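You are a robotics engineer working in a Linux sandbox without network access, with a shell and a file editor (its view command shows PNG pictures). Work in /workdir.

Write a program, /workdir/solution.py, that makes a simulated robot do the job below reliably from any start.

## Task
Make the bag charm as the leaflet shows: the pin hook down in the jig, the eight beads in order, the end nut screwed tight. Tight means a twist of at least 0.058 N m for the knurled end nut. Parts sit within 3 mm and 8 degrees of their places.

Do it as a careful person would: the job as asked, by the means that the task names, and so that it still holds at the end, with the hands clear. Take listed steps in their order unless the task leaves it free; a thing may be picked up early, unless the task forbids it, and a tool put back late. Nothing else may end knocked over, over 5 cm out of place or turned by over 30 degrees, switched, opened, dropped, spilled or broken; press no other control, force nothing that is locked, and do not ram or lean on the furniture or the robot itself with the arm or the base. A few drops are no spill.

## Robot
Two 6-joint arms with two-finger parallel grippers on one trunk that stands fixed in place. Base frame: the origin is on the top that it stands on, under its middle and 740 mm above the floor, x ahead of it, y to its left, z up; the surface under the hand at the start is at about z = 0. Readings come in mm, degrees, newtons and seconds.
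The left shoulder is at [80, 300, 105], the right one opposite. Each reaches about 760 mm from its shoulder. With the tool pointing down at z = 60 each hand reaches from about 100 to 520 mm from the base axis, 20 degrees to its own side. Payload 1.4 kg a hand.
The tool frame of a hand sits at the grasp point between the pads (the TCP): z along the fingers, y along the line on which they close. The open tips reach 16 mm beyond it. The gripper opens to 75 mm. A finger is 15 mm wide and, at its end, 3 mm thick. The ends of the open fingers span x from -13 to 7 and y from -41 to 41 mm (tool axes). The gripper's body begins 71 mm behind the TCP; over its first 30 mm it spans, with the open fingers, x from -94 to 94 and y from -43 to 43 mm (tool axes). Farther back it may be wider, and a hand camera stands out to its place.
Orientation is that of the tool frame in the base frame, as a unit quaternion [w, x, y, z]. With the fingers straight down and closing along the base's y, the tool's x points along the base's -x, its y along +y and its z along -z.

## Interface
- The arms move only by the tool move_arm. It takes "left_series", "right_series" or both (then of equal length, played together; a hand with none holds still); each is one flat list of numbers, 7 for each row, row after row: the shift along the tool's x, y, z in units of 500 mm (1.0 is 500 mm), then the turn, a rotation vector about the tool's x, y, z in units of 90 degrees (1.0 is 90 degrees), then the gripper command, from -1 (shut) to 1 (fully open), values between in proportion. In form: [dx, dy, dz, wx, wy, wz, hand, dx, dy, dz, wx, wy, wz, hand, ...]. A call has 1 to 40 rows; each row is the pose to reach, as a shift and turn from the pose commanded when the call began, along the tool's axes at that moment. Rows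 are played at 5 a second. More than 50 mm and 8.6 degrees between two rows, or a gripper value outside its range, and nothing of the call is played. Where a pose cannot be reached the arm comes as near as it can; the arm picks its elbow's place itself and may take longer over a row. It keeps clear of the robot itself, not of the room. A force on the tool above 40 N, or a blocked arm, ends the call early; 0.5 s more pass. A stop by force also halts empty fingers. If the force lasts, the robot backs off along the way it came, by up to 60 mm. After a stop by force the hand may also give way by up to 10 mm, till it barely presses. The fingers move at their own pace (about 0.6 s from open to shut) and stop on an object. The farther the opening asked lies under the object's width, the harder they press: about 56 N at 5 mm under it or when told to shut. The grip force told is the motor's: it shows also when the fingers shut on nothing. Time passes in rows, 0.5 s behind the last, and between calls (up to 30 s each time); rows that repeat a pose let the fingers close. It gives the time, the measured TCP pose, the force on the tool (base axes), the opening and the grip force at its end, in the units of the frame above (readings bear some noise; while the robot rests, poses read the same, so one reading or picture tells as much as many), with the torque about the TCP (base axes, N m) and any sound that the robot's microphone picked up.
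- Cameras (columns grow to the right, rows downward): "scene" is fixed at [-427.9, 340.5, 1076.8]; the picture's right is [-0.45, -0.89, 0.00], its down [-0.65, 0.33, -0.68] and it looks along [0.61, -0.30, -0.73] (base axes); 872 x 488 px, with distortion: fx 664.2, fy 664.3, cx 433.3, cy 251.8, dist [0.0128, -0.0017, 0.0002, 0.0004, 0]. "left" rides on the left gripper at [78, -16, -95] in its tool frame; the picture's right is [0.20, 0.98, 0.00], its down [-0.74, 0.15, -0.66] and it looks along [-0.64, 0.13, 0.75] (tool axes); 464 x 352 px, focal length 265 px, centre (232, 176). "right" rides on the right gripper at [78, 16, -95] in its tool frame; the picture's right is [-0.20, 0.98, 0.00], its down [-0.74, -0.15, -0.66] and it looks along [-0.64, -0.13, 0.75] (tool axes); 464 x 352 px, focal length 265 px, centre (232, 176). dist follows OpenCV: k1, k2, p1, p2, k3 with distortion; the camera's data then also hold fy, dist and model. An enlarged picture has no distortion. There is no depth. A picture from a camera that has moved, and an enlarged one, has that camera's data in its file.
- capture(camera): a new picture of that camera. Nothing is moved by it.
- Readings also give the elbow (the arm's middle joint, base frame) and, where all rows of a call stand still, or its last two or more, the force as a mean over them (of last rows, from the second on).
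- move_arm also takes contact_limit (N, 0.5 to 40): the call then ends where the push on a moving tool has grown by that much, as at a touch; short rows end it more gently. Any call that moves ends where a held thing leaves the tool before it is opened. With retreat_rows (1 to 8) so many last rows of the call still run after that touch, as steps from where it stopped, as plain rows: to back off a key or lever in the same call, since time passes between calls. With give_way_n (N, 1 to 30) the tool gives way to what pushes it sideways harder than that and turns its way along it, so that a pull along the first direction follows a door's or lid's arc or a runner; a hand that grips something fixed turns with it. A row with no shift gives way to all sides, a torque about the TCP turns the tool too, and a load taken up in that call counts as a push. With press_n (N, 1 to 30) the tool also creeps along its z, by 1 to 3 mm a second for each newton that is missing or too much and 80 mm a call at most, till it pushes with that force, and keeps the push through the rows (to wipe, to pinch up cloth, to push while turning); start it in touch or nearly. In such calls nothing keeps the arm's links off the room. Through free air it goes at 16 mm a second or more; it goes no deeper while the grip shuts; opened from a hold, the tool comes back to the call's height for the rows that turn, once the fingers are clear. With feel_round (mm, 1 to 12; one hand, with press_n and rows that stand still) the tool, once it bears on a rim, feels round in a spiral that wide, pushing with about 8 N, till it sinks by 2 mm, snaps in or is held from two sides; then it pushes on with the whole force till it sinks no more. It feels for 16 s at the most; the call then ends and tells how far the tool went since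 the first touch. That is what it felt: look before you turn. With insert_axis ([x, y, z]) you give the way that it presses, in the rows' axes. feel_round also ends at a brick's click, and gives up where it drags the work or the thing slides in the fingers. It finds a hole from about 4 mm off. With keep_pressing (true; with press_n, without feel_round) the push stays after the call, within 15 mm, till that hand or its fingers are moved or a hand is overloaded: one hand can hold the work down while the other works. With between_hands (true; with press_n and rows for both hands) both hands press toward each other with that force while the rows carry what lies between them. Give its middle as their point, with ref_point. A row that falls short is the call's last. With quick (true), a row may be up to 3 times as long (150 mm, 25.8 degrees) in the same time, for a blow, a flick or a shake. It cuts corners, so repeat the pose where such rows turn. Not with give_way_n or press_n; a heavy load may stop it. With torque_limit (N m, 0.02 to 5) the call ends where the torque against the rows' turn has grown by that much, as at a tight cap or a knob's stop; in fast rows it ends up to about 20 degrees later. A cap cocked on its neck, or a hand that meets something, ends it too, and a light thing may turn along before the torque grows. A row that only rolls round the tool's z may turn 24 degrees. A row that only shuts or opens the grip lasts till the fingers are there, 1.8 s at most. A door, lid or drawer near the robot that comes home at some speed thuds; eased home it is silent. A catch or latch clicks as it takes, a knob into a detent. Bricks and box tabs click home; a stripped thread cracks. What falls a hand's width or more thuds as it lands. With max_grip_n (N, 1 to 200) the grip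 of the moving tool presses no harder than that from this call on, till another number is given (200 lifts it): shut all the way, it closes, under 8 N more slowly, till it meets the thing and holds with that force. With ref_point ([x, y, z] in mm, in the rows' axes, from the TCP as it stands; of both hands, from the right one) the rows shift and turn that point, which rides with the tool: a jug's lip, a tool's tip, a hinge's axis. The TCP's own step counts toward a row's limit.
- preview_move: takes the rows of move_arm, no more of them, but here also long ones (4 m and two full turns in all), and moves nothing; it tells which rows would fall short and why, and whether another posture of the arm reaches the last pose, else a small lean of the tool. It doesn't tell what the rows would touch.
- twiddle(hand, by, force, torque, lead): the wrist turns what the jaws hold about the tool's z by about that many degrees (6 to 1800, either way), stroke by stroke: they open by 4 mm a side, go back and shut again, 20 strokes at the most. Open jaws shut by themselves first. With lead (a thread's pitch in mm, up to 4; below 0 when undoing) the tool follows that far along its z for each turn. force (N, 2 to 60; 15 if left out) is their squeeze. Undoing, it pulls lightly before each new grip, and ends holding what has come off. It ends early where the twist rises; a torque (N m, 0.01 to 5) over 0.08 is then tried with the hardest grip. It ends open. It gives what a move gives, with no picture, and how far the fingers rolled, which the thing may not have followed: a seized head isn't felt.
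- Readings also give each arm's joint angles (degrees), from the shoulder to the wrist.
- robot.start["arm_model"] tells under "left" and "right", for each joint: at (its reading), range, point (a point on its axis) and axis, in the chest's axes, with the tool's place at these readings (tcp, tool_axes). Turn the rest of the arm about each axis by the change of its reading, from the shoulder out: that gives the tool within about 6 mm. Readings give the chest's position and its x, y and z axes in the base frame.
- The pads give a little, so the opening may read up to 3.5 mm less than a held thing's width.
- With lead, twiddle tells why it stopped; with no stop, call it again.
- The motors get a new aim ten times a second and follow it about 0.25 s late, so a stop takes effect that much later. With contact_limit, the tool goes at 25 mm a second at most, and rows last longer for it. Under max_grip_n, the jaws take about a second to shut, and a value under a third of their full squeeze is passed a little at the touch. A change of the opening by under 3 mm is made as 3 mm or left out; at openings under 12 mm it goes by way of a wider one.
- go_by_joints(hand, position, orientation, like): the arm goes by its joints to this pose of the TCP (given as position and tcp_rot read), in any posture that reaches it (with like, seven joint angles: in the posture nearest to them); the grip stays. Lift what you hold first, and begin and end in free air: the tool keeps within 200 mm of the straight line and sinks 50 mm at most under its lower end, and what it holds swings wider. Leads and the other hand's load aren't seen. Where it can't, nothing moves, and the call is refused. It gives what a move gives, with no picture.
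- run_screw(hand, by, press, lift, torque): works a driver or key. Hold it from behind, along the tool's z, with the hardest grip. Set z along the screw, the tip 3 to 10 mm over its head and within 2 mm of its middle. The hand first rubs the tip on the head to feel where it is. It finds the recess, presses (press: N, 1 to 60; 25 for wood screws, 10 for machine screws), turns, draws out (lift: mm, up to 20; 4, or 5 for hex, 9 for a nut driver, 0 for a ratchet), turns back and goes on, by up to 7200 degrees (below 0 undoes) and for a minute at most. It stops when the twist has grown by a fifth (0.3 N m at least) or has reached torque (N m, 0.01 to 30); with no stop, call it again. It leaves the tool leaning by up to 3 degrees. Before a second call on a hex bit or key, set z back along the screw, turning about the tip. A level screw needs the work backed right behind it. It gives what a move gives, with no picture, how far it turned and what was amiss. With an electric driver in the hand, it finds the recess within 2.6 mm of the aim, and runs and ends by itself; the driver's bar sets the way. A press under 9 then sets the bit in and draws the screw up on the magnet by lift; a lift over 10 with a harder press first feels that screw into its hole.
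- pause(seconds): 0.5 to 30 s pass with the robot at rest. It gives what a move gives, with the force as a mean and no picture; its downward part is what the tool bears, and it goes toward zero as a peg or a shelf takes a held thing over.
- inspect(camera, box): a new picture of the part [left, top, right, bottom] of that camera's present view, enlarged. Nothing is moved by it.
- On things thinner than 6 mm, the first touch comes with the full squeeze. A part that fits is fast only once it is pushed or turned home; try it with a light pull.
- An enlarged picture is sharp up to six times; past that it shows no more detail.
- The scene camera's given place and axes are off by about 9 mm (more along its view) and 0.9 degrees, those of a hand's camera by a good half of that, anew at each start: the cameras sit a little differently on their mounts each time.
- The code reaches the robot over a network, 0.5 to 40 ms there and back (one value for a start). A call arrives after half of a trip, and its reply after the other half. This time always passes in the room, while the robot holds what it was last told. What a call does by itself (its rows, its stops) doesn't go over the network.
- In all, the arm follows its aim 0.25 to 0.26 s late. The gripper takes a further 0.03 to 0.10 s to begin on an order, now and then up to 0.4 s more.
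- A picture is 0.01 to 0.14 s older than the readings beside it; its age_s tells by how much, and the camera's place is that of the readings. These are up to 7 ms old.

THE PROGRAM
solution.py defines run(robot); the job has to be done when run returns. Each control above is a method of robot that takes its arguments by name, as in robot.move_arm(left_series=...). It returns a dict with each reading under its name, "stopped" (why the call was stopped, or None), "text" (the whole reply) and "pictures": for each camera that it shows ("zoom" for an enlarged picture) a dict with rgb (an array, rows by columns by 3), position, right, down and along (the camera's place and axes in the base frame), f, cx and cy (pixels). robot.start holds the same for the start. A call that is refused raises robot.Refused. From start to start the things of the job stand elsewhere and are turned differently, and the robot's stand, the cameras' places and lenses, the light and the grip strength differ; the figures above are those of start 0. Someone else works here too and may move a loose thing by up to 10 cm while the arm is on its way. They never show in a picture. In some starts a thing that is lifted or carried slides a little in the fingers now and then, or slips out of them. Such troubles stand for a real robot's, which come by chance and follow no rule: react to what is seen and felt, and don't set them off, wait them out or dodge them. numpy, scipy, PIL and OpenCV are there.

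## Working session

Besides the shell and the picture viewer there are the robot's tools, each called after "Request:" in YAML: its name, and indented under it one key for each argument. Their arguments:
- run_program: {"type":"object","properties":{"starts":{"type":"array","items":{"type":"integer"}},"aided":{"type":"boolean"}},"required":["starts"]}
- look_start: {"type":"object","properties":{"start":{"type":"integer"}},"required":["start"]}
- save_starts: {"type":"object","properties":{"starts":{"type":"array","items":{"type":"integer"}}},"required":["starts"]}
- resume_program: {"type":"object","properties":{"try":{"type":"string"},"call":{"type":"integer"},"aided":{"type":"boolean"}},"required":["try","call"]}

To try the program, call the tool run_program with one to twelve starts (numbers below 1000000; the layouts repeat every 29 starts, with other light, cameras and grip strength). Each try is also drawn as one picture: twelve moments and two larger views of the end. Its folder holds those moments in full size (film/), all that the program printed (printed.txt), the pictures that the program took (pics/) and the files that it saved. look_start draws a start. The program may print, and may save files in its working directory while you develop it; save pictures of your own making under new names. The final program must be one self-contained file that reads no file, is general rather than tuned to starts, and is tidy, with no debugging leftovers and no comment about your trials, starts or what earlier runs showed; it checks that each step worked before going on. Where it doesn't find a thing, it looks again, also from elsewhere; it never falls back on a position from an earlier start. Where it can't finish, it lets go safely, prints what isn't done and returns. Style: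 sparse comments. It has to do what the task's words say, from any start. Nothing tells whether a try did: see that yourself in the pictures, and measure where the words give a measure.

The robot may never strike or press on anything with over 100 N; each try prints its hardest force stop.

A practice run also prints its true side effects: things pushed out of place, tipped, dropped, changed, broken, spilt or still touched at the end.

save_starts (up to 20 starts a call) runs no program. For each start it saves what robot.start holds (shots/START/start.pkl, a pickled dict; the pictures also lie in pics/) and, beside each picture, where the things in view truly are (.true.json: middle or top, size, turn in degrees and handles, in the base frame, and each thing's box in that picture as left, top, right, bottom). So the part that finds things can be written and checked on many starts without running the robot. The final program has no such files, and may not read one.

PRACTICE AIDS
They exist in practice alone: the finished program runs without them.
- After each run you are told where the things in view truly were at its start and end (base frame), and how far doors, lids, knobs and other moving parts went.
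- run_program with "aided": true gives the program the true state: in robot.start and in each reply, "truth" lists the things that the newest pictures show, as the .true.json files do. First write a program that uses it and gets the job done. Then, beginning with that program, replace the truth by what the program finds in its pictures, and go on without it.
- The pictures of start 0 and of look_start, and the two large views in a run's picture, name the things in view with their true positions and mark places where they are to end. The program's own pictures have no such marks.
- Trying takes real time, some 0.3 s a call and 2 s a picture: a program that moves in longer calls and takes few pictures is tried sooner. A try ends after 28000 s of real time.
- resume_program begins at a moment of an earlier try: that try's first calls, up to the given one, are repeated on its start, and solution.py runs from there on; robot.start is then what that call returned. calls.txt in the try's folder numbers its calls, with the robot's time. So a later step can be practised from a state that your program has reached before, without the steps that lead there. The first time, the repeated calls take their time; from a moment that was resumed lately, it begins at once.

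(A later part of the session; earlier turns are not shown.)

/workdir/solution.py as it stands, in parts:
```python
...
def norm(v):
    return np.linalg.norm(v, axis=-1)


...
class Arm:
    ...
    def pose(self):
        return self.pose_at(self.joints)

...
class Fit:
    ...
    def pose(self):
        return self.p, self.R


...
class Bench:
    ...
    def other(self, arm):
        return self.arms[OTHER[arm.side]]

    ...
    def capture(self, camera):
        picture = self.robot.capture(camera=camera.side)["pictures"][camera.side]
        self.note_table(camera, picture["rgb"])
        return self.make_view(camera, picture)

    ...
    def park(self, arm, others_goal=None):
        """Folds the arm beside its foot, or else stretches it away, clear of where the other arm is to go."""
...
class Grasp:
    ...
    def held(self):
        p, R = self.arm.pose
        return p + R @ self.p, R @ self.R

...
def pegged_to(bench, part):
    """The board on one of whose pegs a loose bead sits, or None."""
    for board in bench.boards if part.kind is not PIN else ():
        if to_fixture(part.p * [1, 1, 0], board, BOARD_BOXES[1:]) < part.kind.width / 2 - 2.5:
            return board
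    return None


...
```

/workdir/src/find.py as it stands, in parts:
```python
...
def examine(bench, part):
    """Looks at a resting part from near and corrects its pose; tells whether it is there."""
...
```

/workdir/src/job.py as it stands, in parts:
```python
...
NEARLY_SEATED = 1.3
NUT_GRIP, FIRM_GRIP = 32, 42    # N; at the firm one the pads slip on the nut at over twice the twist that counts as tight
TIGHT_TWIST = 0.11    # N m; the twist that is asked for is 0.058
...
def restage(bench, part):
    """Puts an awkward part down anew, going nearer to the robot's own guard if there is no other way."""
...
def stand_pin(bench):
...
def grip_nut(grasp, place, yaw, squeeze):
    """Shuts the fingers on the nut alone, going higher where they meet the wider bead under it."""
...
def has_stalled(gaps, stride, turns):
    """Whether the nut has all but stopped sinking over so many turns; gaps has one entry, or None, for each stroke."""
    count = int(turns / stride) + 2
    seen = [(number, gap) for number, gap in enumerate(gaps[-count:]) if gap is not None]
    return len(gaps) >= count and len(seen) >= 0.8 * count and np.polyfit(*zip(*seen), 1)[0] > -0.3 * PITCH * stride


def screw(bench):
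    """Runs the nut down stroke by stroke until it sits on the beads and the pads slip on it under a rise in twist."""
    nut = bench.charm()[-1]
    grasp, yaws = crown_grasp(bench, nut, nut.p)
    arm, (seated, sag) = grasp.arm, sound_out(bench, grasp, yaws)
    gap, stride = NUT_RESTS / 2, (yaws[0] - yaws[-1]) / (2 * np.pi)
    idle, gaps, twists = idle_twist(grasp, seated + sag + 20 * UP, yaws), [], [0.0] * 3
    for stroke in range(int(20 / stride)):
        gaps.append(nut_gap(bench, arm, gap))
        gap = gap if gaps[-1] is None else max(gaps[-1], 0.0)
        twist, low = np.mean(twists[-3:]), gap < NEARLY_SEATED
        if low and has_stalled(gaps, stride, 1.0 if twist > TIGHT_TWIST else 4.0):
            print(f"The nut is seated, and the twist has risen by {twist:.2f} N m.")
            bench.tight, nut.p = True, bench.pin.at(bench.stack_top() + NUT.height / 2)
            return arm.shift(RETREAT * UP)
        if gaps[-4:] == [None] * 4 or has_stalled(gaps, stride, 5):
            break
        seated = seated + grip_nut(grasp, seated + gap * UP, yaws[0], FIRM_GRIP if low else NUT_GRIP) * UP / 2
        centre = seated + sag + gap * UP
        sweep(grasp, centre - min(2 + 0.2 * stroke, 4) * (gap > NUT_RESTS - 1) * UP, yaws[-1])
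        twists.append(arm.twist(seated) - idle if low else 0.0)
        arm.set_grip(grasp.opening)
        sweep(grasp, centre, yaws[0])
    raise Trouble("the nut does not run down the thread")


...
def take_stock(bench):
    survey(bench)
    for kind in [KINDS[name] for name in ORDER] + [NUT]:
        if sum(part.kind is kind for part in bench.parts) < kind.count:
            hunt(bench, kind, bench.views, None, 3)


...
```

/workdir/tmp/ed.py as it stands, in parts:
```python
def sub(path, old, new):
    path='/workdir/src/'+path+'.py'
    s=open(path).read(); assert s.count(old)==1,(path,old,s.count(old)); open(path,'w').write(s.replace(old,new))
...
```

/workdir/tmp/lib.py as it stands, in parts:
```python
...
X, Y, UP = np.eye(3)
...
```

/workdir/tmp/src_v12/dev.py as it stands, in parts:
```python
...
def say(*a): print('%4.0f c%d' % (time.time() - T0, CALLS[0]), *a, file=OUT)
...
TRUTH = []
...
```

Request:
run_program:
  starts: [1018,1020,1021,1023,1015,1019]
  aided: true

```text
start 1018: the program ran to its end; ended at 1625 s after 1358 calls; force stops 0; side effects: none; picture: runs/062_start1018/film.png
truly, at the start (base frame, mm): charm pin middle [407.0, -92.0, 22.0], turned 0.0 degrees; gold disc bead middle [171.0, 127.0, 5.0], turned -6.0 degrees; teal barrel bead middle [300.0, -158.0, 10.0], turned 82.0 degrees; white round bead middle [239.0, 495.0, 9.0], turned 19.0 degrees; large orange bead middle [165.0, -11.0, 12.0], turned -17.0 degrees; white round bead middle [175.0, 266.0, 9.0], turned 80.0 degrees; purple cube bead middle [349.0, 214.0, 9.0], turned 98.0 degrees; teal barrel bead middle [416.0, 350.0, 10.0], turned 17.0 degrees; knurled end nut middle [190.0, -144.0, 8.0], turned 164.0 degrees; green cube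 bead middle [335.0, 395.0, 19.0], turned -90.0 degrees; bead board middle [305.0, 340.0, 8.0], turned -90.0 degrees; black barrel bead middle [275.0, 340.0, 20.0], turned -90.0 degrees; pin rest middle [408.0, -95.0, 13.0], turned -90.0 degrees; leaflet middle [653.0, 258.0, 133.0], turned -105.0 degrees; pink round bead middle [335.0, -40.0, 19.0], turned -90.0 degrees; bead board middle [305.0, -40.0, 8.0], turned -90.0 degrees
truly, at the end (base frame, mm): gold disc bead middle [280.0, 151.0, 42.0], turned -56.0 degrees; teal barrel bead middle [280.0, 151.0, 152.0], turned 159.0 degrees; white round bead middle [281.0, 151.0, 75.0], turned -10.0 degrees; large orange bead middle [280.0, 150.0, 95.0], turned 71.0 degrees; white round bead middle [281.0, 151.0, 116.0], turned -109.0 degrees; purple cube bead middle [280.0, 151.0, 133.0], turned 177.0 degrees; teal barrel bead middle [279.0, 150.0, 56.0], turned -86.0 degrees; gold disc bead middle [280.0, 151.0, 166.0], turned -86.0 degrees; knurled end nut middle [280.0, 151.0, 178.0], turned 61.0 degrees; black barrel bead middle [275.0, 340.0, 20.0], turned -90.0 degrees; pink round bead middle [335.0, -40.0, 19.0], turned -90.0 degrees; bead board middle [305.0, -40.0, 8.0], turned -90.0 degrees; bead board middle [305.0, 340.0, 8.0], turned -90.0 degrees; green cube bead middle [335.0, 395.0, 19.0], turned -90.0 degrees; pin rest middle [408.0, -95.0, 13.0], turned -90.0 degrees; leaflet middle [653.0, 258.0, 133.0], turned -105.0 degrees
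The nut is seated, and the twist has risen by 0.19 N m.
The charm is made.

start 1020: the program ran to its end; ended at 1201 s after 994 calls; force stops 0; side effects: none; picture: runs/062_start1020/film.png
truly, at the start (base frame, mm): charm pin middle [430.0, -129.0, 22.0], turned 5.0 degrees; gold disc bead middle [126.0, 272.0, 5.0], turned 5.0 degrees; teal barrel bead middle [142.0, 105.0, 10.0], turned 15.0 degrees; white round bead middle [99.0, -86.0, 9.0], turned 12.0 degrees; large orange bead middle [354.0, 90.0, 12.0], turned 102.0 degrees; white round bead middle [441.0, 193.0, 9.0], turned -86.0 degrees; purple cube bead middle [126.0, 206.0, 9.0], turned 173.0 degrees; teal barrel bead middle [416.0, 369.0, 8.0], turned -160.0 degrees; gold disc bead middle [466.0, 84.0, 5.0], turned -43.0 degrees; knurled end nut middle [182.0, 62.0, 8.0], turned 160.0 degrees; bead board middle [331.0, 329.0, 8.0], turned -89.0 degrees; green cube bead middle [360.0, 384.0, 19.0], turned -89.0 degrees; black barrel bead middle [301.0, 329.0, 20.0], turned -89.0 degrees; pin rest middle [431.0, -132.0, 13.0], turned -85.0 degrees; pink round bead middle [335.0, -90.0, 19.0], turned -90.0 degrees; bead board middle [305.0, -90.0, 8.0], turned -90.0 degrees
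truly, at the end (base frame, mm): gold disc bead middle [280.0, 100.0, 166.0], turned -49.0 degrees; teal barrel bead middle [280.0, 101.0, 56.0], turned 96.0 degrees; white round bead middle [281.0, 100.0, 116.0], turned 98.0 degrees; large orange bead middle [280.0, 100.0, 95.0], turned 121.0 degrees; white round bead middle [280.0, 100.0, 75.0], turned 162.0 degrees; purple cube bead middle [280.0, 100.0, 133.0], turned -95.0 degrees; teal barrel bead middle [280.0, 100.0, 152.0], turned 123.0 degrees; gold disc bead middle [280.0, 101.0, 41.0], turned 6.0 degrees; knurled end nut middle [280.0, 100.0, 178.0], turned 145.0 degrees; pink round bead middle [335.0, -90.0, 19.0], turned -90.0 degrees; bead board middle [305.0, -90.0, 8.0], turned -90.0 degrees; black barrel bead middle [301.0, 329.0, 20.0], turned -89.0 degrees; bead board middle [331.0, 329.0, 8.0], turned -89.0 degrees; pin rest middle [431.0, -132.0, 13.0], turned -85.0 degrees; green cube bead middle [360.0, 384.0, 19.0], turned -89.0 degrees; leaflet middle [659.0, 63.0, 133.0], turned -102.0 degrees
The nut is seated, and the twist has risen by 0.12 N m.
The charm is made.

start 1021: the program ran to its end; ended at 1138 s after 912 calls; force stops 0; side effects: none; picture: runs/062_start1021/film.png
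truly, at the start (base frame, mm): charm pin middle [446.0, -253.0, 22.0], turned 15.0 degrees; gold disc bead middle [313.0, 67.0, 15.0], turned 126.0 degrees; teal barrel bead middle [420.0, 34.0, 10.0], turned -36.0 degrees; white round bead middle [200.0, 209.0, 9.0], turned 91.0 degrees; large orange bead middle [381.0, -105.0, 12.0], turned -173.0 degrees; white round bead middle [210.0, -81.0, 9.0], turned -160.0 degrees; purple cube bead middle [426.0, 175.0, 9.0], turned -78.0 degrees; teal barrel bead middle [209.0, 3.0, 10.0], turned -151.0 degrees; gold disc bead middle [433.0, -90.0, 5.0], turned 113.0 degrees; knurled end nut middle [327.0, -24.0, 8.0], turned -45.0 degrees; pink round bead middle [335.0, -240.0, 19.0], turned -90.0 degrees; pin rest middle [447.0, -256.0, 13.0], turned -75.0 degrees; bead board middle [305.0, -240.0, 8.0], turned -90.0 degrees; green cube bead middle [335.0, 173.0, 19.0], turned -84.0 degrees; bead board middle [311.0, 115.0, 8.0], turned -84.0 degrees; black barrel bead middle [281.0, 112.0, 20.0], turned -84.0 degrees
truly, at the end (base frame, mm): gold disc bead middle [279.0, -50.0, 166.0], turned 106.0 degrees; teal barrel bead middle [280.0, -50.0, 56.0], turned -12.0 degrees; white round bead middle [280.0, -50.0, 116.0], turned 61.0 degrees; large orange bead middle [280.0, -50.0, 95.0], turned 159.0 degrees; white round bead middle [280.0, -50.0, 75.0], turned -121.0 degrees; purple cube bead middle [280.0, -49.0, 133.0], turned -94.0 degrees; teal barrel bead middle [279.0, -50.0, 152.0], turned -119.0 degrees; gold disc bead middle [280.0, -50.0, 41.0], turned 137.0 degrees; knurled end nut middle [280.0, -50.0, 178.0], turned -78.0 degrees; bead board middle [311.0, 115.0, 8.0], turned -84.0 degrees; pink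 round bead middle [335.0, -240.0, 19.0], turned -90.0 degrees; bead board middle [305.0, -240.0, 8.0], turned -90.0 degrees; leaflet middle [564.0, 73.0, 133.0], turned -91.0 degrees; pin rest middle [447.0, -257.0, 13.0], turned -75.0 degrees
The nut is seated, and the twist has risen by 0.14 N m.
The charm is made.

start 1023: the program ran to its end; ended at 1446 s after 1118 calls; force stops 0; side effects: none; picture: runs/062_start1023/film.png
truly, at the start (base frame, mm): charm pin middle [328.0, -303.0, 22.0], turned 0.0 degrees; gold disc bead middle [304.0, -134.0, 5.0], turned 22.0 degrees; teal barrel bead middle [251.0, -154.0, 10.0], turned -70.0 degrees; white round bead middle [389.0, 20.0, 9.0], turned -146.0 degrees; large orange bead middle [91.0, -158.0, 12.0], turned 115.0 degrees; white round bead middle [101.0, -88.0, 9.0], turned -111.0 degrees; purple cube bead middle [90.0, -44.0, 9.0], turned 175.0 degrees; teal barrel bead middle [107.0, 33.0, 10.0], turned -175.0 degrees; gold disc bead middle [366.0, -118.0, 5.0], turned 90.0 degrees; knurled end nut middle [22.0, -197.0, 8.0], turned 11.0 degrees; pin rest middle [329.0, -306.0, 13.0], turned -90.0 degrees; leaflet middle [550.0, -214.0, 133.0], turned -94.0 degrees; pink round bead middle [235.0, -290.0, 19.0], turned -90.0 degrees; bead board middle [205.0, -290.0, 8.0], turned -90.0 degrees; sealed bead jar middle [630.0, 290.0, 40.0], turned -81.0 degrees; green cube bead middle [235.0, 145.0, 19.0], turned -90.0 degrees
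truly, at the end (base frame, mm): gold disc bead middle [181.0, -100.0, 166.0], turned 31.0 degrees; teal barrel bead middle [181.0, -100.0, 152.0], turned -100.0 degrees; white round bead middle [180.0, -100.0, 75.0], turned -66.0 degrees; large orange bead middle [181.0, -100.0, 95.0], turned 138.0 degrees; white round bead middle [180.0, -100.0, 116.0], turned -174.0 degrees; purple cube bead middle [181.0, -100.0, 133.0], turned 83.0 degrees; teal barrel bead middle [180.0, -100.0, 56.0], turned 74.0 degrees; gold disc bead middle [181.0, -100.0, 41.0], turned 44.0 degrees; knurled end nut middle [180.0, -100.0, 178.0], turned 173.0 degrees; pink round bead middle [235.0, -290.0, 19.0], turned -90.0 degrees; bead board middle [205.0, -290.0, 8.0], turned -90.0 degrees; pin rest middle [329.0, -306.0, 13.0], turned -90.0 degrees; bead board middle [205.0, 90.0, 8.0], turned -90.0 degrees; leaflet middle [550.0, -214.0, 133.0], turned -94.0 degrees
Trying again, as the arm did not get to a pose.
The nut is seated, and the twist has risen by 0.12 N m.
The charm is made.

start 1015: the program ran to its end; ended at 1217 s after 902 calls; force stops 0; side effects: none; picture: runs/062_start1015/film.png
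truly, at the start (base frame, mm): charm pin middle [513.0, -126.0, 22.0], turned 42.0 degrees; gold disc bead middle [297.0, 64.0, 5.0], turned 33.0 degrees; teal barrel bead middle [367.0, -44.0, 10.0], turned 24.0 degrees; white round bead middle [341.0, 99.0, 9.0], turned -124.0 degrees; large orange bead middle [261.0, 36.0, 12.0], turned 29.0 degrees; white round bead middle [153.0, -82.0, 9.0], turned 107.0 degrees; purple cube bead middle [248.0, 176.0, 9.0], turned -154.0 degrees; teal barrel bead middle [287.0, -13.0, 10.0], turned 165.0 degrees; gold disc bead middle [379.0, -306.0, 5.0], turned 104.0 degrees; knurled end nut middle [142.0, -144.0, 8.0], turned 174.0 degrees; bead board middle [385.0, -166.0, 8.0], turned -45.0 degrees; pink round bead middle [407.0, -145.0, 19.0], turned -45.0 degrees; leaflet middle [399.0, 274.0, 133.0], turned -52.0 degrees; pin rest middle [516.0, -128.0, 13.0], turned -48.0 degrees; sealed bead jar middle [276.0, 544.0, 40.0], turned -36.0 degrees; green cube bead middle [99.0, 163.0, 19.0], turned -45.0 degrees
truly, at the end (base frame, mm): gold disc bead middle [233.0, -49.0, 166.0], turned 92.0 degrees; teal barrel bead middle [234.0, -49.0, 152.0], turned -35.0 degrees; large orange bead middle [234.0, -49.0, 95.0], turned -32.0 degrees; white round bead middle [234.0, -49.0, 116.0], turned 142.0 degrees; purple cube bead middle [234.0, -49.0, 133.0], turned 132.0 degrees; knurled end nut middle [233.0, -49.0, 178.0], turned 123.0 degrees; black barrel bead middle [95.0, 81.0, 20.0], turned -45.0 degrees; bead board middle [117.0, 103.0, 8.0], turned -45.0 degrees; pink round bead middle [407.0, -145.0, 19.0], turned -45.0 degrees; bead board middle [385.0, -166.0, 8.0], turned -45.0 degrees; green cube bead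 middle [99.0, 163.0, 19.0], turned -45.0 degrees; pin rest middle [516.0, -128.0, 13.0], turned -48.0 degrees; leaflet middle [399.0, 274.0, 133.0], turned -52.0 degrees
The nut is seated, and the twist has risen by 0.18 N m.
The charm is made.

start 1019: the program ran to its end; ended at 1479 s after 1130 calls; force stops 0; side effects: none; picture: runs/062_start1019/film.png
truly, at the start (base frame, mm): charm pin middle [428.0, -34.0, 22.0], turned -2.0 degrees; gold disc bead middle [241.0, 207.0, 5.0], turned -151.0 degrees; teal barrel bead middle [405.0, 166.0, 10.0], turned 170.0 degrees; white round bead middle [203.0, 403.0, 9.0], turned 9.0 degrees; large orange bead middle [134.0, -11.0, 12.0], turned 4.0 degrees; white round bead middle [373.0, 95.0, 9.0], turned 38.0 degrees; purple cube bead middle [172.0, 104.0, 9.0], turned 148.0 degrees; teal barrel bead middle [304.0, 300.0, 20.0], turned -38.0 degrees; gold disc bead middle [291.0, -139.0, 16.0], turned -95.0 degrees; knurled end nut middle [251.0, 47.0, 8.0], turned 66.0 degrees; bead board middle [345.0, 335.0, 8.0], turned -88.0 degrees; black barrel bead middle [315.0, 334.0, 20.0], turned -88.0 degrees; green cube bead middle [373.0, 391.0, 19.0], turned -88.0 degrees; leaflet middle [614.0, 163.0, 133.0], turned -91.0 degrees; pink round bead middle [345.0, -79.0, 19.0], turned -82.0 degrees; bead board middle [316.0, -83.0, 8.0], turned -82.0 degrees
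truly, at the end (base frame, mm): gold disc bead middle [280.0, 151.0, 42.0], turned -107.0 degrees; teal barrel bead middle [280.0, 151.0, 56.0], turned 81.0 degrees; white round bead middle [280.0, 151.0, 116.0], turned -22.0 degrees; large orange bead middle [280.0, 150.0, 95.0], turned 121.0 degrees; white round bead middle [280.0, 151.0, 75.0], turned 110.0 degrees; purple cube bead middle [280.0, 151.0, 133.0], turned 177.0 degrees; teal barrel bead middle [280.0, 151.0, 152.0], turned -103.0 degrees; gold disc bead middle [280.0, 150.0, 166.0], turned 65.0 degrees; knurled end nut middle [280.0, 151.0, 178.0], turned -27.0 degrees; black barrel bead middle [315.0, 334.0, 20.0], turned -88.0 degrees; bead board middle [345.0, 335.0, 8.0], turned -88.0 degrees; pin rest middle [428.0, -37.0, 13.0], turned -92.0 degrees; bead board middle [323.0, -94.0, 8.0], turned -95.0 degrees; green cube bead middle [373.0, 391.0, 19.0], turned -88.0 degrees; leaflet middle [614.0, 163.0, 133.0], turned -91.0 degrees
Trying again, as the purple part is not where it was.
Trying again, as the arm did not get to a pose.
The nut is seated, and the twist has risen by 0.18 N m.
The charm is made.
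```

```bash
cd /workdir && cp tmp/final_v2.py solution.py; for d in runs/062_start*; do echo "== $d"; echo -n "idle  "; grep "MEAN" $d/out.txt | grep idle_twist | awk '{printf "%s/%s ",$4,$6}'; echo; echo -n "screw "; grep "MEAN" $d/out.txt | grep " screw " | awk '{printf "%s/%s ",$4,$6}'; echo; grep "TWIST" $d/out.txt | tail -14 | awk '{printf "%s ",$NF}'; echo; grep -E "PROBE|FAILED|Traceback|MISHAP|edge_away|crack" $d/out.txt | cut -c1-120; grep "MEAN" $d/out.txt | tail -1 | cut -c1-150; done
```

```text
== runs/062_start1015
idle  0.026/0.000 0.050/0.027 0.044/0.020 
screw 0.057/0.037 0.046/0.017 0.060/0.030 0.067/0.037 0.071/0.037 0.110/0.080 0.217/0.187 0.207/0.207 0.234/0.203 
k-149 k106 k1 k-104 k152 k47 k-58 k-162 k93 k-12 k-116 k158 k155 k151 
1468 c818 PROBE truth c-46 k151 p135
1491 c828 PROBE grip 15 twist 0.124 c-47 k150 p134
1512 c837 PROBE grip 15 twist 0.185 c-46 k150 p135
1532 c846 PROBE grip 25 twist 0.179 c-46 k150 p134
1553 c856 PROBE grip 25 twist 0.188 c-46 k149 p134
1573 c865 PROBE grip 200 twist 0.169 c-46 k127 p133
1593 c874 PROBE grip 200 twist 0.162 c-46 k126 p133
1615 c883 PROBE grip 200 twist 0.189 c-47 k124 p132
1634 c892 PROBE grip 200 twist 0.199 c-47 k123 p132
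1655 c901 PROBE grip 200 twist 0.138 c-46 k123 p132
1651 c897       MEAN 0.138 tcp 0.143 probe [0.15, 0.14, 0.14] F [-0.1 -1.5  1.4] lever [3.7 7. ] grip 56.1
== runs/062_start1018
idle  0.040/0.023 0.027/0.013 0.034/0.017 
screw 0.031/0.007 0.051/0.037 0.027/0.010 0.041/0.023 0.034/0.017 0.098/0.080 0.107/0.093 0.131/0.113 0.159/0.140 0.192/0.187 0.231/0.217 0.246/0.230 
k172 k67 k-38 k-143 k112 k7 k-98 k159 k109 k105 k102 k97 k93 k92 
2188 c1275 PROBE truth k92 p179
2216 c1284 PROBE grip 15 twist 0.178 k91 p179
2244 c1293 PROBE grip 15 twist 0.137 k91 p179
2271 c1302 PROBE grip 25 twist 0.184 k90 p179
2299 c1311 PROBE grip 25 twist 0.211 k89 p178
2326 c1320 PROBE grip 200 twist 0.239 k84 p178
2352 c1329 PROBE grip 200 twist 0.231 k81 p178
2377 c1339 PROBE grip 200 twist 0.255 k80 p178
2406 c1348 PROBE grip 200 twist 0.197 k79 p178
2436 c1357 PROBE grip 200 twist 0.133 k61 p177
2431 c1353       MEAN 0.133 tcp 0.120 probe [0.16, 0.12, 0.08] F [-1.8 -0.5 -0.3] lever [0.1 7.6] grip 53.3
== runs/062_start1019
idle  0.039/0.023 0.044/0.027 0.030/0.013 
screw 0.042/0.030 0.017/0.000 0.025/0.023 0.049/0.033 0.027/0.020 0.037/0.020 0.057/0.040 0.027/0.017 0.177/0.160 0.221/0.207 0.226/0.210 0.218/0.207 
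k-5 k-110 k146 k41 k-63 k-168 k87 k-19 k-123 k131 k29 k-2 k-9 k-10 
 538 c395 MISHAP thread the purple part is not where it was
 572 c419 MISHAP thread the arm did not get to a pose
1777 c1045 PROBE truth c-92 k-10 p178
1805 c1054 PROBE grip 15 twist 0.116 c-92 k-11 p178
1830 c1063 PROBE grip 15 twist 0.132 c-92 k-11 p178
1860 c1073 PROBE grip 25 twist 0.155 c-92 k-11 p178
1889 c1082 PROBE grip 25 twist 0.137 c-92 k-12 p177
1917 c1092 PROBE grip 200 twist 0.175 c-92 k-23 p177
1946 c1101 PROBE grip 200 twist 0.163 c-92 k-24 p177
1977 c1110 PROBE grip 200 twist 0.157 c-92 k-25 p177
2008 c1119 PROBE grip 200 twist 0.215 c-92 k-26 p177
2037 c1129 PROBE grip 200 twist 0.182 c-92 k-27 p177
2033 c1125       MEAN 0.182 tcp 0.180 probe [0.2, 0.17, 0.17] F [-0.4 -0.7  2.3] lever [-0.5  3.8] grip 49.5
== runs/062_start1020
idle  0.040/0.027 0.006/-0.007 0.039/0.037 
screw 0.083/0.063 0.031/0.013 0.049/0.047 0.056/0.033 0.053/0.033 0.042/0.023 0.098/0.083 0.167/0.150 0.139/0.120 0.147/0.157 
k-131 k124 k20 k-85 k170 k65 k-39 k-144 k112 k8 k-96 k-163 k-164 k-165 
1531 c912 PROBE truth c92 k-161 p-90
1552 c921 PROBE grip 15 twist 0.085 c88 k-165 p-94
1573 c930 PROBE grip 15 twist 0.124 c88 k-165 p-94
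1593 c939 PROBE grip 25 twist 0.120 c88 k-166 p-94
1613 c948 PROBE grip 25 twist 0.112 c88 k-166 p-94
1633 c957 PROBE grip 200 twist 0.229 c88 k150 p-95
1653 c966 PROBE grip 200 twist 0.184 c88 k148 p-95
1676 c975 PROBE grip 200 twist 0.179 c88 k147 p-95
1697 c984 PROBE grip 200 twist 0.169 c88 k146 p-95
1716 c993 PROBE grip 200 twist 0.137 c88 k145 p-95
1712 c989       MEAN 0.137 tcp 0.117 probe [0.12, 0.11, 0.12] F [-2.7  1.3  0.1] lever [1.3 6.9] grip 59.0
== runs/062_start1021
idle  0.052/0.033 0.052/0.037 0.039/0.020 
screw 0.066/0.040 0.044/0.030 0.047/0.047 0.097/0.070 0.094/0.063 0.146/0.123 0.242/0.220 0.167/0.150 0.155/0.170 
k6 k-99 k156 k52 k-53 k-157 k98 k-7 k-112 k143 k39 k-21 k-39 k-40 
1444 c828 PROBE truth c89 k-40 p-91
1468 c837 PROBE grip 15 twist 0.086 c88 k-41 p-92
1493 c846 PROBE grip 15 twist 0.089 c88 k-41 p-92
1517 c855 PROBE grip 25 twist 0.165 c88 k-41 p-92
1542 c864 PROBE grip 25 twist 0.128 c88 k-42 p-92
1563 c874 PROBE grip 200 twist 0.369 c88 k-72 p-93
1585 c883 PROBE grip 200 twist 0.317 c88 k-73 p-93
1607 c893 PROBE grip 200 twist 0.292 c88 k-75 p-93
1629 c902 PROBE grip 200 twist 0.336 c88 k-76 p-93
1652 c911 PROBE grip 200 twist 0.293 c88 k-78 p-94
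1647 c907       MEAN 0.293 tcp 0.263 probe [0.29, 0.25, 0.25] F [-3.1  2.  -1.8] lever [3.7 7.1] grip 56.8
== runs/062_start1023
idle  0.045/0.017 0.047/0.017 0.043/0.013 
screw 0.055/0.023 0.045/0.013 0.059/0.023 0.062/0.030 0.085/0.057 0.116/0.077 0.194/0.157 0.147/0.137 0.140/0.133 
k-103 k152 k47 k-57 k-163 k92 k-13 k-117 k138 k33 k-71 k-147 k-159 k-162 
 363 c231 MISHAP thread the arm did not get to a pose
 366 c244    edge_away(right) -> None
1758 c1035 PROBE truth k-157 p89
1779 c1044 PROBE grip 15 twist 0.080 k-161 p85
1802 c1053 PROBE grip 15 twist 0.096 k-161 p85
1824 c1062 PROBE grip 25 twist 0.119 k-162 p85
1848 c1072 PROBE grip 25 twist 0.051 k-162 p85
1872 c1081 PROBE grip 200 twist 0.314 k-178 p85
1896 c1090 PROBE grip 200 twist 0.251 k177 p85
1921 c1099 PROBE grip 200 twist 0.252 k175 p84
1945 c1108 PROBE grip 200 twist 0.174 k174 p84
1969 c1117 PROBE grip 200 twist 0.239 k173 p83
1965 c1113       MEAN 0.239 tcp 0.210 probe [0.3, 0.19, 0.14] F [-1.8  2.6 -2.7] lever [5.7 8. ] grip 51.0
```

```bash
cd /workdir; PYTHONPATH=tmp python - <<'EOF'
from ed import *
s=open('/workdir/src/job.py').read()
import re
a=s.index('NUT_GRIP, FIRM_GRIP = '); b=s.index('\n\n',a)
s=s[:a]+'''NUT_GRIP, FIRM_GRIP, FULL_GRIP = 32, 42, 200    # N
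TIGHT_TWIST, AMPLE_TWIST = 0.058, 0.11          # N m'''+s[b:]
open('/workdir/src/job.py','w').write(s)
sub('job','''        if low and has_stalled(gaps, stride, 1.0 if twist > TIGHT_TWIST else 4.0):
            print(f"The nut is seated, and the twist has risen by {twist:.2f} N m.")''','''        if low and twist > TIGHT_TWIST and has_stalled(gaps, stride, 1.0 if twist > AMPLE_TWIST else 4.0):
            print(f"The nut is seated and holds a twist of {twist:.2f} N m.")''')
sub('job','''        seated = seated + grip_nut(grasp, seated + gap * UP, yaws[0], FIRM_GRIP if low else NUT_GRIP) * UP / 2
''','''        squeeze = (FULL_GRIP if has_stalled(gaps, stride, 2.5) else FIRM_GRIP) if low else NUT_GRIP
        seated = seated + grip_nut(grasp, seated + gap * UP, yaws[0], squeeze) * UP / 2
''')
sub('job','the nut does not run down the thread','the nut does not come tight')
EOF
sed -n 25,82p src/job.py; grep -n "^def hold_down\|^def press_spot\|^def wedged" -A30 src/plan.py | head -60; tmp/seg.sh 062 1019 385 440 260 | grep -v " go " | head -40
```

```text
def pull_off(bench, grasp, board, p, R):
    """Twists a held bead off its peg under a steady pull while the other hand, at this pose, holds the board down."""
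    arm, helper, (place, axes) = grasp.arm, bench.other(grasp.arm), grasp.held()
    swings = spin(2, np.arange(-5, 6) * 7 * DEG) @ axes
    q, room = arm.reach(*grasp.tool(place + 8 * UP, swings))
    free = (room > 2) & (bench.clearance(arm, q, grasp.opening, [helper, board]) > 0)
    spans = ndimage.label(free | (np.arange(11) == 5))[0]
    span = np.flatnonzero(spans == spans[5])
    to_and_fro = swings[np.r_[span[span > 5], span[::-1], span[span <= 5]]]
    try:
        bench.travel(helper, helper.reach(p - 90 * R[:, 2], R)[0], 12.0, grip=0)
        helper.go(p, R, tries=2)
        helper.shift(-21 * UP, step=4.0)
        arm.set_grip(0, max_grip_n=200)
        for rise in np.arange(14, 44, 1.5):
            arm.line(*grasp.tool(place + rise * UP, axes), step=3.0)
            arm.play(arm.reach(*grasp.tool(place + rise * UP, to_and_fro))[0])
            check_held(grasp)
            if rise > 17 and not arm.strayed(4.5):
                return
        raise Trouble("the bead does not come off its peg")
    except Trouble:
        arm.shift((place - grasp.held()[0] + 3 * UP) * UP, step=3.0)
        release(bench, grasp, (place, axes))
        raise
    finally:
        helper.shift(21 * UP)
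        helper.back_off(90)


def take(bench, grasp, board=None):
    """Picks a part up; from a board's peg if that board is given."""
    arm, part, prop = grasp.arm, grasp.part, board and propping(bench, grasp, board)
    p, R = grasp.tool(*part.pose)
    bench.travel(arm, arm.reach(p - LIFT * R[:, 2], R)[0], grip=grasp.opening)
    views = []
    for back in (15, 0):
        views.append(bench.close_up(arm, *((part.at(15), 50) if part.kind is PIN else (part.p, 24))))
        refit(bench, part, views)
        p, R = grasp.tool(*part.pose)
        arm.go(p - back * R[:, 2], R)
    arm.set_grip(0, max_grip_n=GRIP)
    if not grasp.holds():
        arm.set_grip(grasp.opening)
        arm.back_off(RETREAT)
        raise Trouble(f"the fingers did not shut on the {part.kind.name} part")
    grasp.note(*part.pose)
    grasp.home, bench.grasp = arm.pose, grasp
    bench.remove(part)
    if prop:
        pull_off(bench, grasp, board, *prop[1:])
    if arm.may_shift(lift_from(arm, p)):
        arm.shift(lift_from(arm, p))
    else:
        arm.back_off(LIFT)
    check_held(grasp)


 529 c387 confirm(white@[280.3 151.8 115.5] z[0. 0. 1.]) -> fit([280.7 152.9 115.2] z[-0. -0. 1.] s0.63 e55 sh1.00)
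 529 c388 TRUTH charm [280 150 93] y-90 t0
 529 c388 checkpoint thread6
 529 c388 STEP thread purple
 532 c389 park(right [-1.05 -0.29 2.24 0.97 0.13 0.48]) -> None
 534 c392 examine(purple@[172.3 105.2 8.4] z[0. 0. 1.]) -> True
 535 c392 plan(purple@[172.2 105.8 8.5] z[0. 0. -1.]) -> grasp(left hp[-0.5 0. 11.] axis[0.5 0. 0.87] open33)
 538 c395 refit(purple@[172.2 105.8 8.5] z[0. 0. -1.] (v179)) TROUBLE the purple part is not where it was
 538 c395 take(grasp(left hp[-0.5 0. 11.] axis[0.5 0. 0.87] open33)) TROUBLE the purple part is not where it was
 538 c395 MISHAP thread the purple part is not where it was
 538 c395 STEP traced
 538 c395 let_go() -> None
 542 c396 park(left) -> None
 542 c396 park(right) -> None
 546 c400 stance(1.80) -> ([280. 152.18 33.3],arr)
 546 c400 straighten() -> None
 546 c400 recover() -> None
 547 c401 TRUTH charm [280 150 93] y-90 t0
 547 c401 checkpoint traced6
 547 c401 STEP thread purple
 551 c405 examine(purple@[172.2 105.8 8.5] z[0. 0. -1.]) -> False
 560 c413 hunt(purple (v184,v185,v186) [172.23 105.82 8.5] 5) -> purple@[226.6 148.5 8.5] z[-0. -0. 1.]
 560 c413 find_part(purple [172.23 105.82 8.5]) -> purple@[226.6 148.5 8.5] z[-0. -0. 1.]
 568 c415 examine(purple@[226.6 148.5 8.5] z[-0. -0. 1.]) -> True
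 568 c415 plan(purple@[226.6 150. 8.5] z[0. 0. -1.]) -> grasp(left hp[1. 0. 14.] axis[0.64 0. 0.77] open33)
 571 c418 refit(purple@[226.6 150. 8.5] z[0. 0. -1.] (v190)) -> None
 572 c419 TEXT move_arm left hand out of reach, approached as far as the arm can: row 4 (row 4: the arm would meet the robot's body; short by 7.0 mm and 0.0 degrees)
 572 c419 AT [('left', [194.1, 143.8, 48.6], [0.336, 0.191, 0.915, -0.113]), ('right', [155.2, -458.7, 186.8], [0.099, 0.504, 0.855, -0.069])]
 572 c419 take(grasp(left hp[1. 0. 14.] axis[0.64 0. 0.77] open33)) TROUBLE the arm did not get to a pose
 572 c419 MISHAP thread the arm did not get to a pose
 572 c419 STEP traced
 572 c421 let_go() -> None
 575 c422 park(left) -> None
 575 c422 park(right) -> None
 579 c426 stance(1.80) -> ([280.03 152.15 33.27],arr)
 579 c426 straighten() -> None
 579 c426 recover() -> None
 580 c427 TRUTH charm [280 150 93] y-90 t0
 580 c427 checkpoint traced6
 580 c427 STEP thread purple
```

```bash
cd /workdir && grep -n "STEP thread gold" runs/062_start1019/out.txt; awk '/STEP thread gold/{n++} n==2{print}' runs/062_start1019/out.txt | sed -e 's/  */ /g' | grep -v spot_held | cut -c1-200 | head -50
```

```text
43: 266 c177 STEP thread gold
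430: 802 c648 STEP thread gold
 802 c648 STEP thread gold
 805 c650 examine(gold@[ 292.6 -137.6 14.9] z[0. 0. 1.]) -> True
 805 c650 handy_way(left [404.4 139.41 0. ] gold@[ 292.5 -136. 14.5] z[0. 0. 1.]) -> ([ 0.91 -0.42 -0. ],1.00)
 805 c650 handy_way(right [125.99 74.23 0. ] gold@[ 292.5 -136. 14.5] z[0. 0. 1.]) -> ([ 0.17 0.98 -0. ],1.00)
 811 c650 plan(gold@[ 292.5 -136. 14.5] z[0. 0. 1.]) -> grasp(right hp[-1.5 0. 14. ] axis[ 0.64 0. -0.77] open34)
 819 c653 refit(gold@[ 292.5 -136. 14.5] z[0. 0. 1.] (v280)) -> None
 821 c655 go right [ 294. -156.9 37.7] err [ 0.2 0.1 -0.4] F [-0.6, 0.8, 0.7] open 33.1
 821 c656 refit(gold@[ 292.5 -139.5 14.5] z[0. 0. 1.] (v280,v281)) -> None
 823 c659 go right [ 293.7 -146.4 25.9] err [ 0.1 1.2 -0.2] F [-1.0, 0.0, 1.3] open 33.1
 825 c660 shut right 25 -> 16.6
 828 c661 shut left None -> 0.0
 840 c664 go left [291.9 -98.5 26.1] err [-0.2 -0.9 1.5] F [2.9, 0.5, 2.2] open 0.0
 847 c666 STRAYED left 23.1 mm 3.4 deg rows 7 [ -43.8 34.14 98.21 33.44 39.53 -109.74] [ -44. 35.14 100.26 30.81 36.14 -109.5 ]
 849 c667 shut right 200 -> 16.2
 856 c669 STRAYED right 10.8 mm 3.0 deg rows 6 [ 3.49 7.66 134.93 39.92 -37.1 88.45] [ 3.2 7.27 134.62 40.96 -40.1 88.45]
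 867 c671 STRAYED right 11.3 mm 3.3 deg rows 16 [ 3.19 7.37 134.97 40.15 -36.82 88.09] [ 3.2 7.27 134.62 40.96 -40.1 88.45]
 871 c673 STRAYED right 12.2 mm 3.4 deg rows 2 [ 3.18 7.36 134.85 40.54 -36.82 87.82] [ 3.2 7.04 134.46 41.35 -40.1 88.45]
 881 c675 STRAYED right 11.6 mm 3.6 deg rows 16 [ 3.24 7.05 134.78 40.77 -36.56 88.45] [ 3.2 7.04 134.46 41.35 -40.1 88.45]
 885 c677 STRAYED right 12.8 mm 3.6 deg rows 2 [ 3.24 7. 134.82 40.78 -36.56 88.45] [ 3.2 6.81 134.29 41.74 -40.1 88.44]
 896 c679 STRAYED right 12.6 mm 3.6 deg rows 16 [ 3.05 6.84 134.79 40.92 -36.55 88.28] [ 3.2 6.81 134.29 41.74 -40.1 88.44]
 900 c681 STRAYED right 13.0 mm 3.6 deg rows 2 [ 3.07 6.76 134.61 41.26 -36.56 88.01] [ 3.2 6.58 134.13 42.14 -40.1 88.44]
 911 c683 STRAYED right 12.9 mm 3.7 deg rows 16 [ 3.17 6.74 134.53 41.45 -36.39 88.18] [ 3.2 6.58 134.13 42.14 -40.1 88.44]
 915 c685 STRAYED right 13.8 mm 3.7 deg rows 2 [ 3.2 6.73 134.43 41.72 -36.4 88.15] [ 3.2 6.36 133.96 42.53 -40.1 88.44]
 925 c687 STRAYED right 13.4 mm 3.9 deg rows 16 [ 3.06 6.32 134.48 41.77 -36.21 88.21] [ 3.2 6.36 133.96 42.53 -40.1 88.44]
1002 c712 take(grasp(right hp[-1.5 0. 14. ] axis[ 0.64 0. -0.77] open34) ([315.84 -81.46 -0.02],arr)) -> None
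1008 c713 park(left [ 1.02 0.59 1.51 1.26 -0.59 1.25]) -> None
1013 c714 carry(grasp(right hp[-2. -0.1 13.2] axis[ 0.64 0.01 -0.77] open34)) -> (arr,[125.99 74.23 6.68])
1016 c716 go right [131.8 72.8 18.6] err [-0.4 -1.4 -0.8] F [1.1, 1.3, 0.7] open 16.2
1018 c719 put_down(grasp(right hp[-2. -0.1 13.2] axis[ 0.64 0.01 -0.77] open34)) -> None
1018 c719 restage(gold@[ 292.5 -136. 14.5] z[0. 0. 1.]) -> None
1021 c720 park(right [-1.09 -0.24 2.23 1. 0.39 1.31]) -> None
1027 c723 examine(gold@[126. 74.2 6.7] z[-0.08 0.03 1. ]) -> True
1031 c723 plan(gold@[125.9 74.5 4.5] z[-0. 0. 1.]) -> grasp(left hp[ 1.4 0. 14.8] axis[-0.5 0. -0.87] open34)
1035 c726 refit(gold@[125.9 74.5 4.5] z[-0. 0. 1.] (v283)) -> None
1037 c729 go left [138. 83. 31.] err [ 0.6 -1.7 -0.5] F [-1.8, 1.7, -1.3] open 35.0
1037 c730 refit(gold@[126.9 75. 4.5] z[-0. 0. 1.] (v283,v284)) -> None
1039 c733 go left [133.5 80.4 19.7] err [ 0. 0.8 -0.1] F [-0.6, 0.2, -0.7] open 35.0
1041 c734 shut left 25 -> 16.5
1043 c736 take(grasp(left hp[ 1.4 0. 14.8] axis[-0.5 0. -0.87] open34)) -> None
1047 c737 carry(grasp(left hp[ 0.6 0.4 14.6] axis[-0.5 -0. -0.87] open34)) -> (arr,[280.34 151.8 167.05])
1049 c739 go left [274.9 155.9 209.5] err [-0.5 0.4 0. ] F [1.1, -3.0, 2.7] open 16.5
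1058 c743 measure(grasp(left hp[ 0.6 0.4 14.6] axis[-0.5 -0. -0.87] open34) [280.34 151.8 184.05] 30 (,([280.34 151.8 180.05],arr))) -> ([281.85 148.87 194.86],arr)
1060 c745 go left [272.8 159.2 211.1] err [0.1 0.3 0.4] F [1.8, -0.8, 3.2] open 16.5
1061 c747 measure(grasp(left hp[-1.7 -0.8 17.9] axis[-0.5 0. -0.86] open34) [280.34 151.8 184.05] 30 (,([280.34 151.8 180.05],arr))) -> ([280.73 152.61 197.15],arr)
1061 c747 align(grasp(left hp[ 0.6 0.4 14.6] axis[-0.5 -0. -0.87] open34) [280.34 151.8 196.55] arr [280.34 151.8 184.05] 30 (,([280.34 151.8 180.05],arr))) -> arr
1064 c750 go left [272.5 158.6 203.9] err [ 0.4 -0.2 -0.2] F [2.0, -0.3, 1.9] open 16.5
1065 c752 measure(grasp(left hp[-1.7 -0.2 17.6] axis[-0.5 0. -0.86] open34) [280.34 151.8 184.05] 30 (,([280.34 151.8 180.05],arr))) -> ([280.99 152.3 189.28],arr)
1065 c752 align(grasp(left hp[-1.7 -0.2 17.6] axis[-0.5 0. -0.86] open34) [280.34 151.8 189.55] arr [280.34 151.8 184.05] 30 (,([280.34 151.8 180.05],arr))) -> arr
1068 c753 go left [272.3 157.9 193.1] err [-0.9 -0.4 0.6] F [0.2, 0.3, 0.8] open 16.5
1071 c754 go left [272.3 157.9 182.1] err [ 1. 0.5 -0.6] F [1.2, 0.0, 1.3] open 16.5
```

```bash
cd /workdir && grep -n "^def propping" -A34 src/plan.py | cut -d- -f2-; grep -n "propping\|board" src/job.py src/plan.py | head -30; grep -l "shut .* 200 ->" runs/0[3-6]*/out.txt; grep checkpoint runs/062_start1019/out.txt | tail -8
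```

```text
147:def propping(bench, grasp, board):
    """The merit and the pose of the other hand's shut fingers that hold a board down beside a grasp; or None."""
    helper, (centre, axes), bead = bench.other(grasp.arm), board, grasp.part.p * [1, 1, 0]
    side, heading, tilt = grid(*[np.arange(0, 360, 20) * DEG] * 2, np.array([-35, -30, 30]) * DEG)
    spots, R = bead + 30 * spin(2, side) @ X, orient(heading, tilt)
    p = spots + (BOARD_TOP + 3) * UP - 16 * R[..., 2]
    q, room = helper.reach(np.array([p, p - 45 * R[..., 2], p - 90 * R[..., 2]]), R)
    inside = (BOARD_HALF - np.abs((spots - centre) @ axes)[:, :2]).min(1)
    good = (room > 5).all(0) & (inside > 8) & (to_fixture(spots, board, BOARD_BOXES[1:]) > 12)
    good[good] = bench.clearance(helper, q[:, good], 0, [grasp.arm, grasp.part, board]).min(0) > 3
    apart = np.full(len(p), -99.0)
    apart[good] = between_arms(helper.side, q[:, good], grasp.arm.reach(*grasp.tool(*grasp.part.pose))[0]).mean(0)
    merit = np.minimum(apart, 10) / 10 + inside / 40
    best = merit.argmax()
    return (merit[best], p[best], R[best]) if apart[best] > -30 else None


def plan(bench, part, goal, anyhow=False, without=()):
    """The best grasp from which goal(grasp) finds a placing, or None."""
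    best = {}
    for arm in bench.arms.values():
        options, vias = sorted(grasps(bench, arm, part, anyhow, without), key=lambda option: -option[0]), []
        if options and bench.daring:
            p, R = options[0][1].tool(*part.pose)
            vias = (bench.way(arm, arm.reach(p - LIFT * R[:, 2], R)[0], 15.0) or [])[1:]
        for merit, grasp in options:
            pose = np.r_[grasp.R[:, 2], grasp.R[:, 0], grasp.p @ grasp.R[:, 2] // 15] if part.kind is PIN else grasp.R[:, 2]
            key = arm, tuple(np.round(pose, 2))
            if key not in best and (not bench.daring or permitted(grasp, vias, max(2.5 - bench.setbacks, 0))):
                best[key] = merit, grasp
    leaning = {arm: 3 * bench.whim() for arm in bench.arms.values()}
    options = [(merit + found[0] + leaning[grasp.arm], grasp)
               for merit, grasp in best.values() for found in [goal(grasp)] if found]
    return max(options, key=lambda option: option[0], default=(0, None))[1]

src/job.py:25:def pull_off(bench, grasp, board, p, R):
src/job.py:26:    """Twists a held bead off its peg under a steady pull while the other hand, at this pose, holds the board down."""
src/job.py:30:    free = (room > 2) & (bench.clearance(arm, q, grasp.opening, [helper, board]) > 0)
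src/job.py:55:def take(bench, grasp, board=None):
src/job.py:56:    """Picks a part up; from a board's peg if that board is given."""
src/job.py:57:    arm, part, prop = grasp.arm, grasp.part, board and propping(bench, grasp, board)
src/job.py:75:        pull_off(bench, grasp, board, *prop[1:])
src/job.py:429:    staging, board = onto_table(bench, part), pegged_to(bench, part)
src/job.py:430:    goal = (lambda grasp: staging(grasp) and propping(bench, grasp, board)) if board else staging
src/job.py:433:        grasp = plan(bench, part, goal, anyhow=not board)
src/job.py:435:            take(bench, grasp, board)
src/plan.py:140:    """The board on one of whose pegs a loose bead sits, or None."""
src/plan.py:141:    for board in bench.boards if part.kind is not PIN else ():
src/plan.py:142:        if to_fixture(part.p * [1, 1, 0], board, BOARD_BOXES[1:]) < part.kind.width / 2 - 2.5:
src/plan.py:143:            return board
src/plan.py:147:def propping(bench, grasp, board):
src/plan.py:148:    """The merit and the pose of the other hand's shut fingers that hold a board down beside a grasp; or None."""
src/plan.py:149:    helper, (centre, axes), bead = bench.other(grasp.arm), board, grasp.part.p * [1, 1, 0]
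src/plan.py:155:    good = (room > 5).all(0) & (inside > 8) & (to_fixture(spots, board, BOARD_BOXES[1:]) > 12)
src/plan.py:156:    good[good] = bench.clearance(helper, q[:, good], 0, [grasp.arm, grasp.part, board]).min(0) > 3
runs/034_start178/out.txt
runs/035_start178/out.txt
runs/037_start178/out.txt
runs/038_start178/out.txt
runs/039_start178/out.txt
runs/044_start207/out.txt
runs/055_start410/out.txt
runs/061_start1019/out.txt
runs/062_start1015/out.txt
runs/062_start1018/out.txt
runs/062_start1019/out.txt
runs/062_start1020/out.txt
runs/062_start1021/out.txt
runs/062_start1023/out.txt
 529 c388 checkpoint thread6
 547 c401 checkpoint traced6
 580 c427 checkpoint traced6
 751 c604 checkpoint thread7
 802 c648 checkpoint thread8
1076 c760 checkpoint thread9
1189 c831 checkpoint start_nut10
1759 c1025 checkpoint screw10
```

```bash
cd /workdir && sed -n '/^def locate/,/^def seat_of/p' src/job.py; cat > src/exp_peg.py <<'EOF'
CAP=2000
def board_true(b,near):
    b.robot.capture(camera='scene'); T=[t for t in TRUTH if t['name']=='bead board' and norm((np.array(t['centre'])-near)[:2])<80]
    if not T:
        b.robot.capture(camera='right'); T=[t for t in TRUTH if t['name']=='bead board' and norm((np.array(t['centre'])-near)[:2])<80]
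    return '%s y%.0f t%.0f'%(np.array(T[0]['centre'],int),T[0]['yaw'],T[0]['tilt']) if T else '?'
def experiment(b):
    take_stock(b); stand_pin(b)
    part=next(p for p in b.parts if p.kind.name=='gold' and pegged_to(b,p)); near=pegged_to(b,part)[0]
    say('BOARD before',board_true(b,near))
    old=check_held
    def spy(grasp):
        if sys._getframe(1).f_code.co_name=='pull_off':
            h=b.other(grasp.arm); say('BOARD',board_true(b,near),'tip',(h.pose[0]+16*h.pose[1][:,2]).round(),'F',h.reading[h.side+'_force'],'bead',grasp.held()[0].round(),'F',grasp.arm.reading[grasp.arm.side+'_force'])
        return old(grasp)
    globals()['check_held']=spy
    examine(b,part); restage(b,part)
    for a in b.arms.values(): b.park(a)
    say('BOARD after',board_true(b,near))
EOF
grep -n "^def examine(" -A3 src/find.py; ./build.sh solution.py src/dev.py src/full.py src/exp_peg.py && python -m py_compile solution.py
```

```text
def locate(bench, kind):
    """A loose part of this kind, just seen from near."""
    near = None
    for _ in range(4):
        loose = [part for part in bench.parts if part.kind is kind and not part.placed]
        part = max(loose, key=lambda part: abs(part.R[2, 2])) if loose and near is None else find_part(bench, kind, near)
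        if examine(bench, part):
            return part
        near = part.p
        bench.remove(part)
    raise Trouble(f"a {kind.name} part was not found")


def restage(bench, part):
    """Puts an awkward part down anew, going nearer to the robot's own guard if there is no other way."""
    staging, board = onto_table(bench, part), pegged_to(bench, part)
    goal = (lambda grasp: staging(grasp) and propping(bench, grasp, board)) if board else staging
    for daring in (0.0, 12.0, 24.0, 40.0):
        bench.daring = daring
        grasp = plan(bench, part, goal, anyhow=not board)
        if grasp:
            take(bench, grasp, board)
            return put_down(bench, grasp, staging)
        for arm in bench.arms.values():
            bench.park(arm)
    raise Trouble(f"the {part.kind.name} part cannot be reached")


def fetch(bench, kind, goal):
    """Picks a part up so that it can reach its goal."""
    for _ in range(5):
        bench.daring = 0.0
        if kind is PIN:
            find_pin(bench)
        part = bench.pin if kind is PIN else locate(bench, kind)
        grasp = not pegged_to(bench, part) and plan(bench, part, goal)
        if grasp:
            take(bench, grasp)
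            return grasp
        restage(bench, part)
    raise Trouble(f"the {kind.name} part could not be set right")


def seat_of(bench, kind):
119:def examine(bench, part):
120-    """Looks at a resting part from near and corrects its pose; tells whether it is there."""
121-    tried, found, one_way = [], [], part.kind.square or part.kind is NUT
122-    while len(tried) < 2 + bool(found) and all(fit.score < (0.4 if one_way else 0.58) for fit, _ in found):
```

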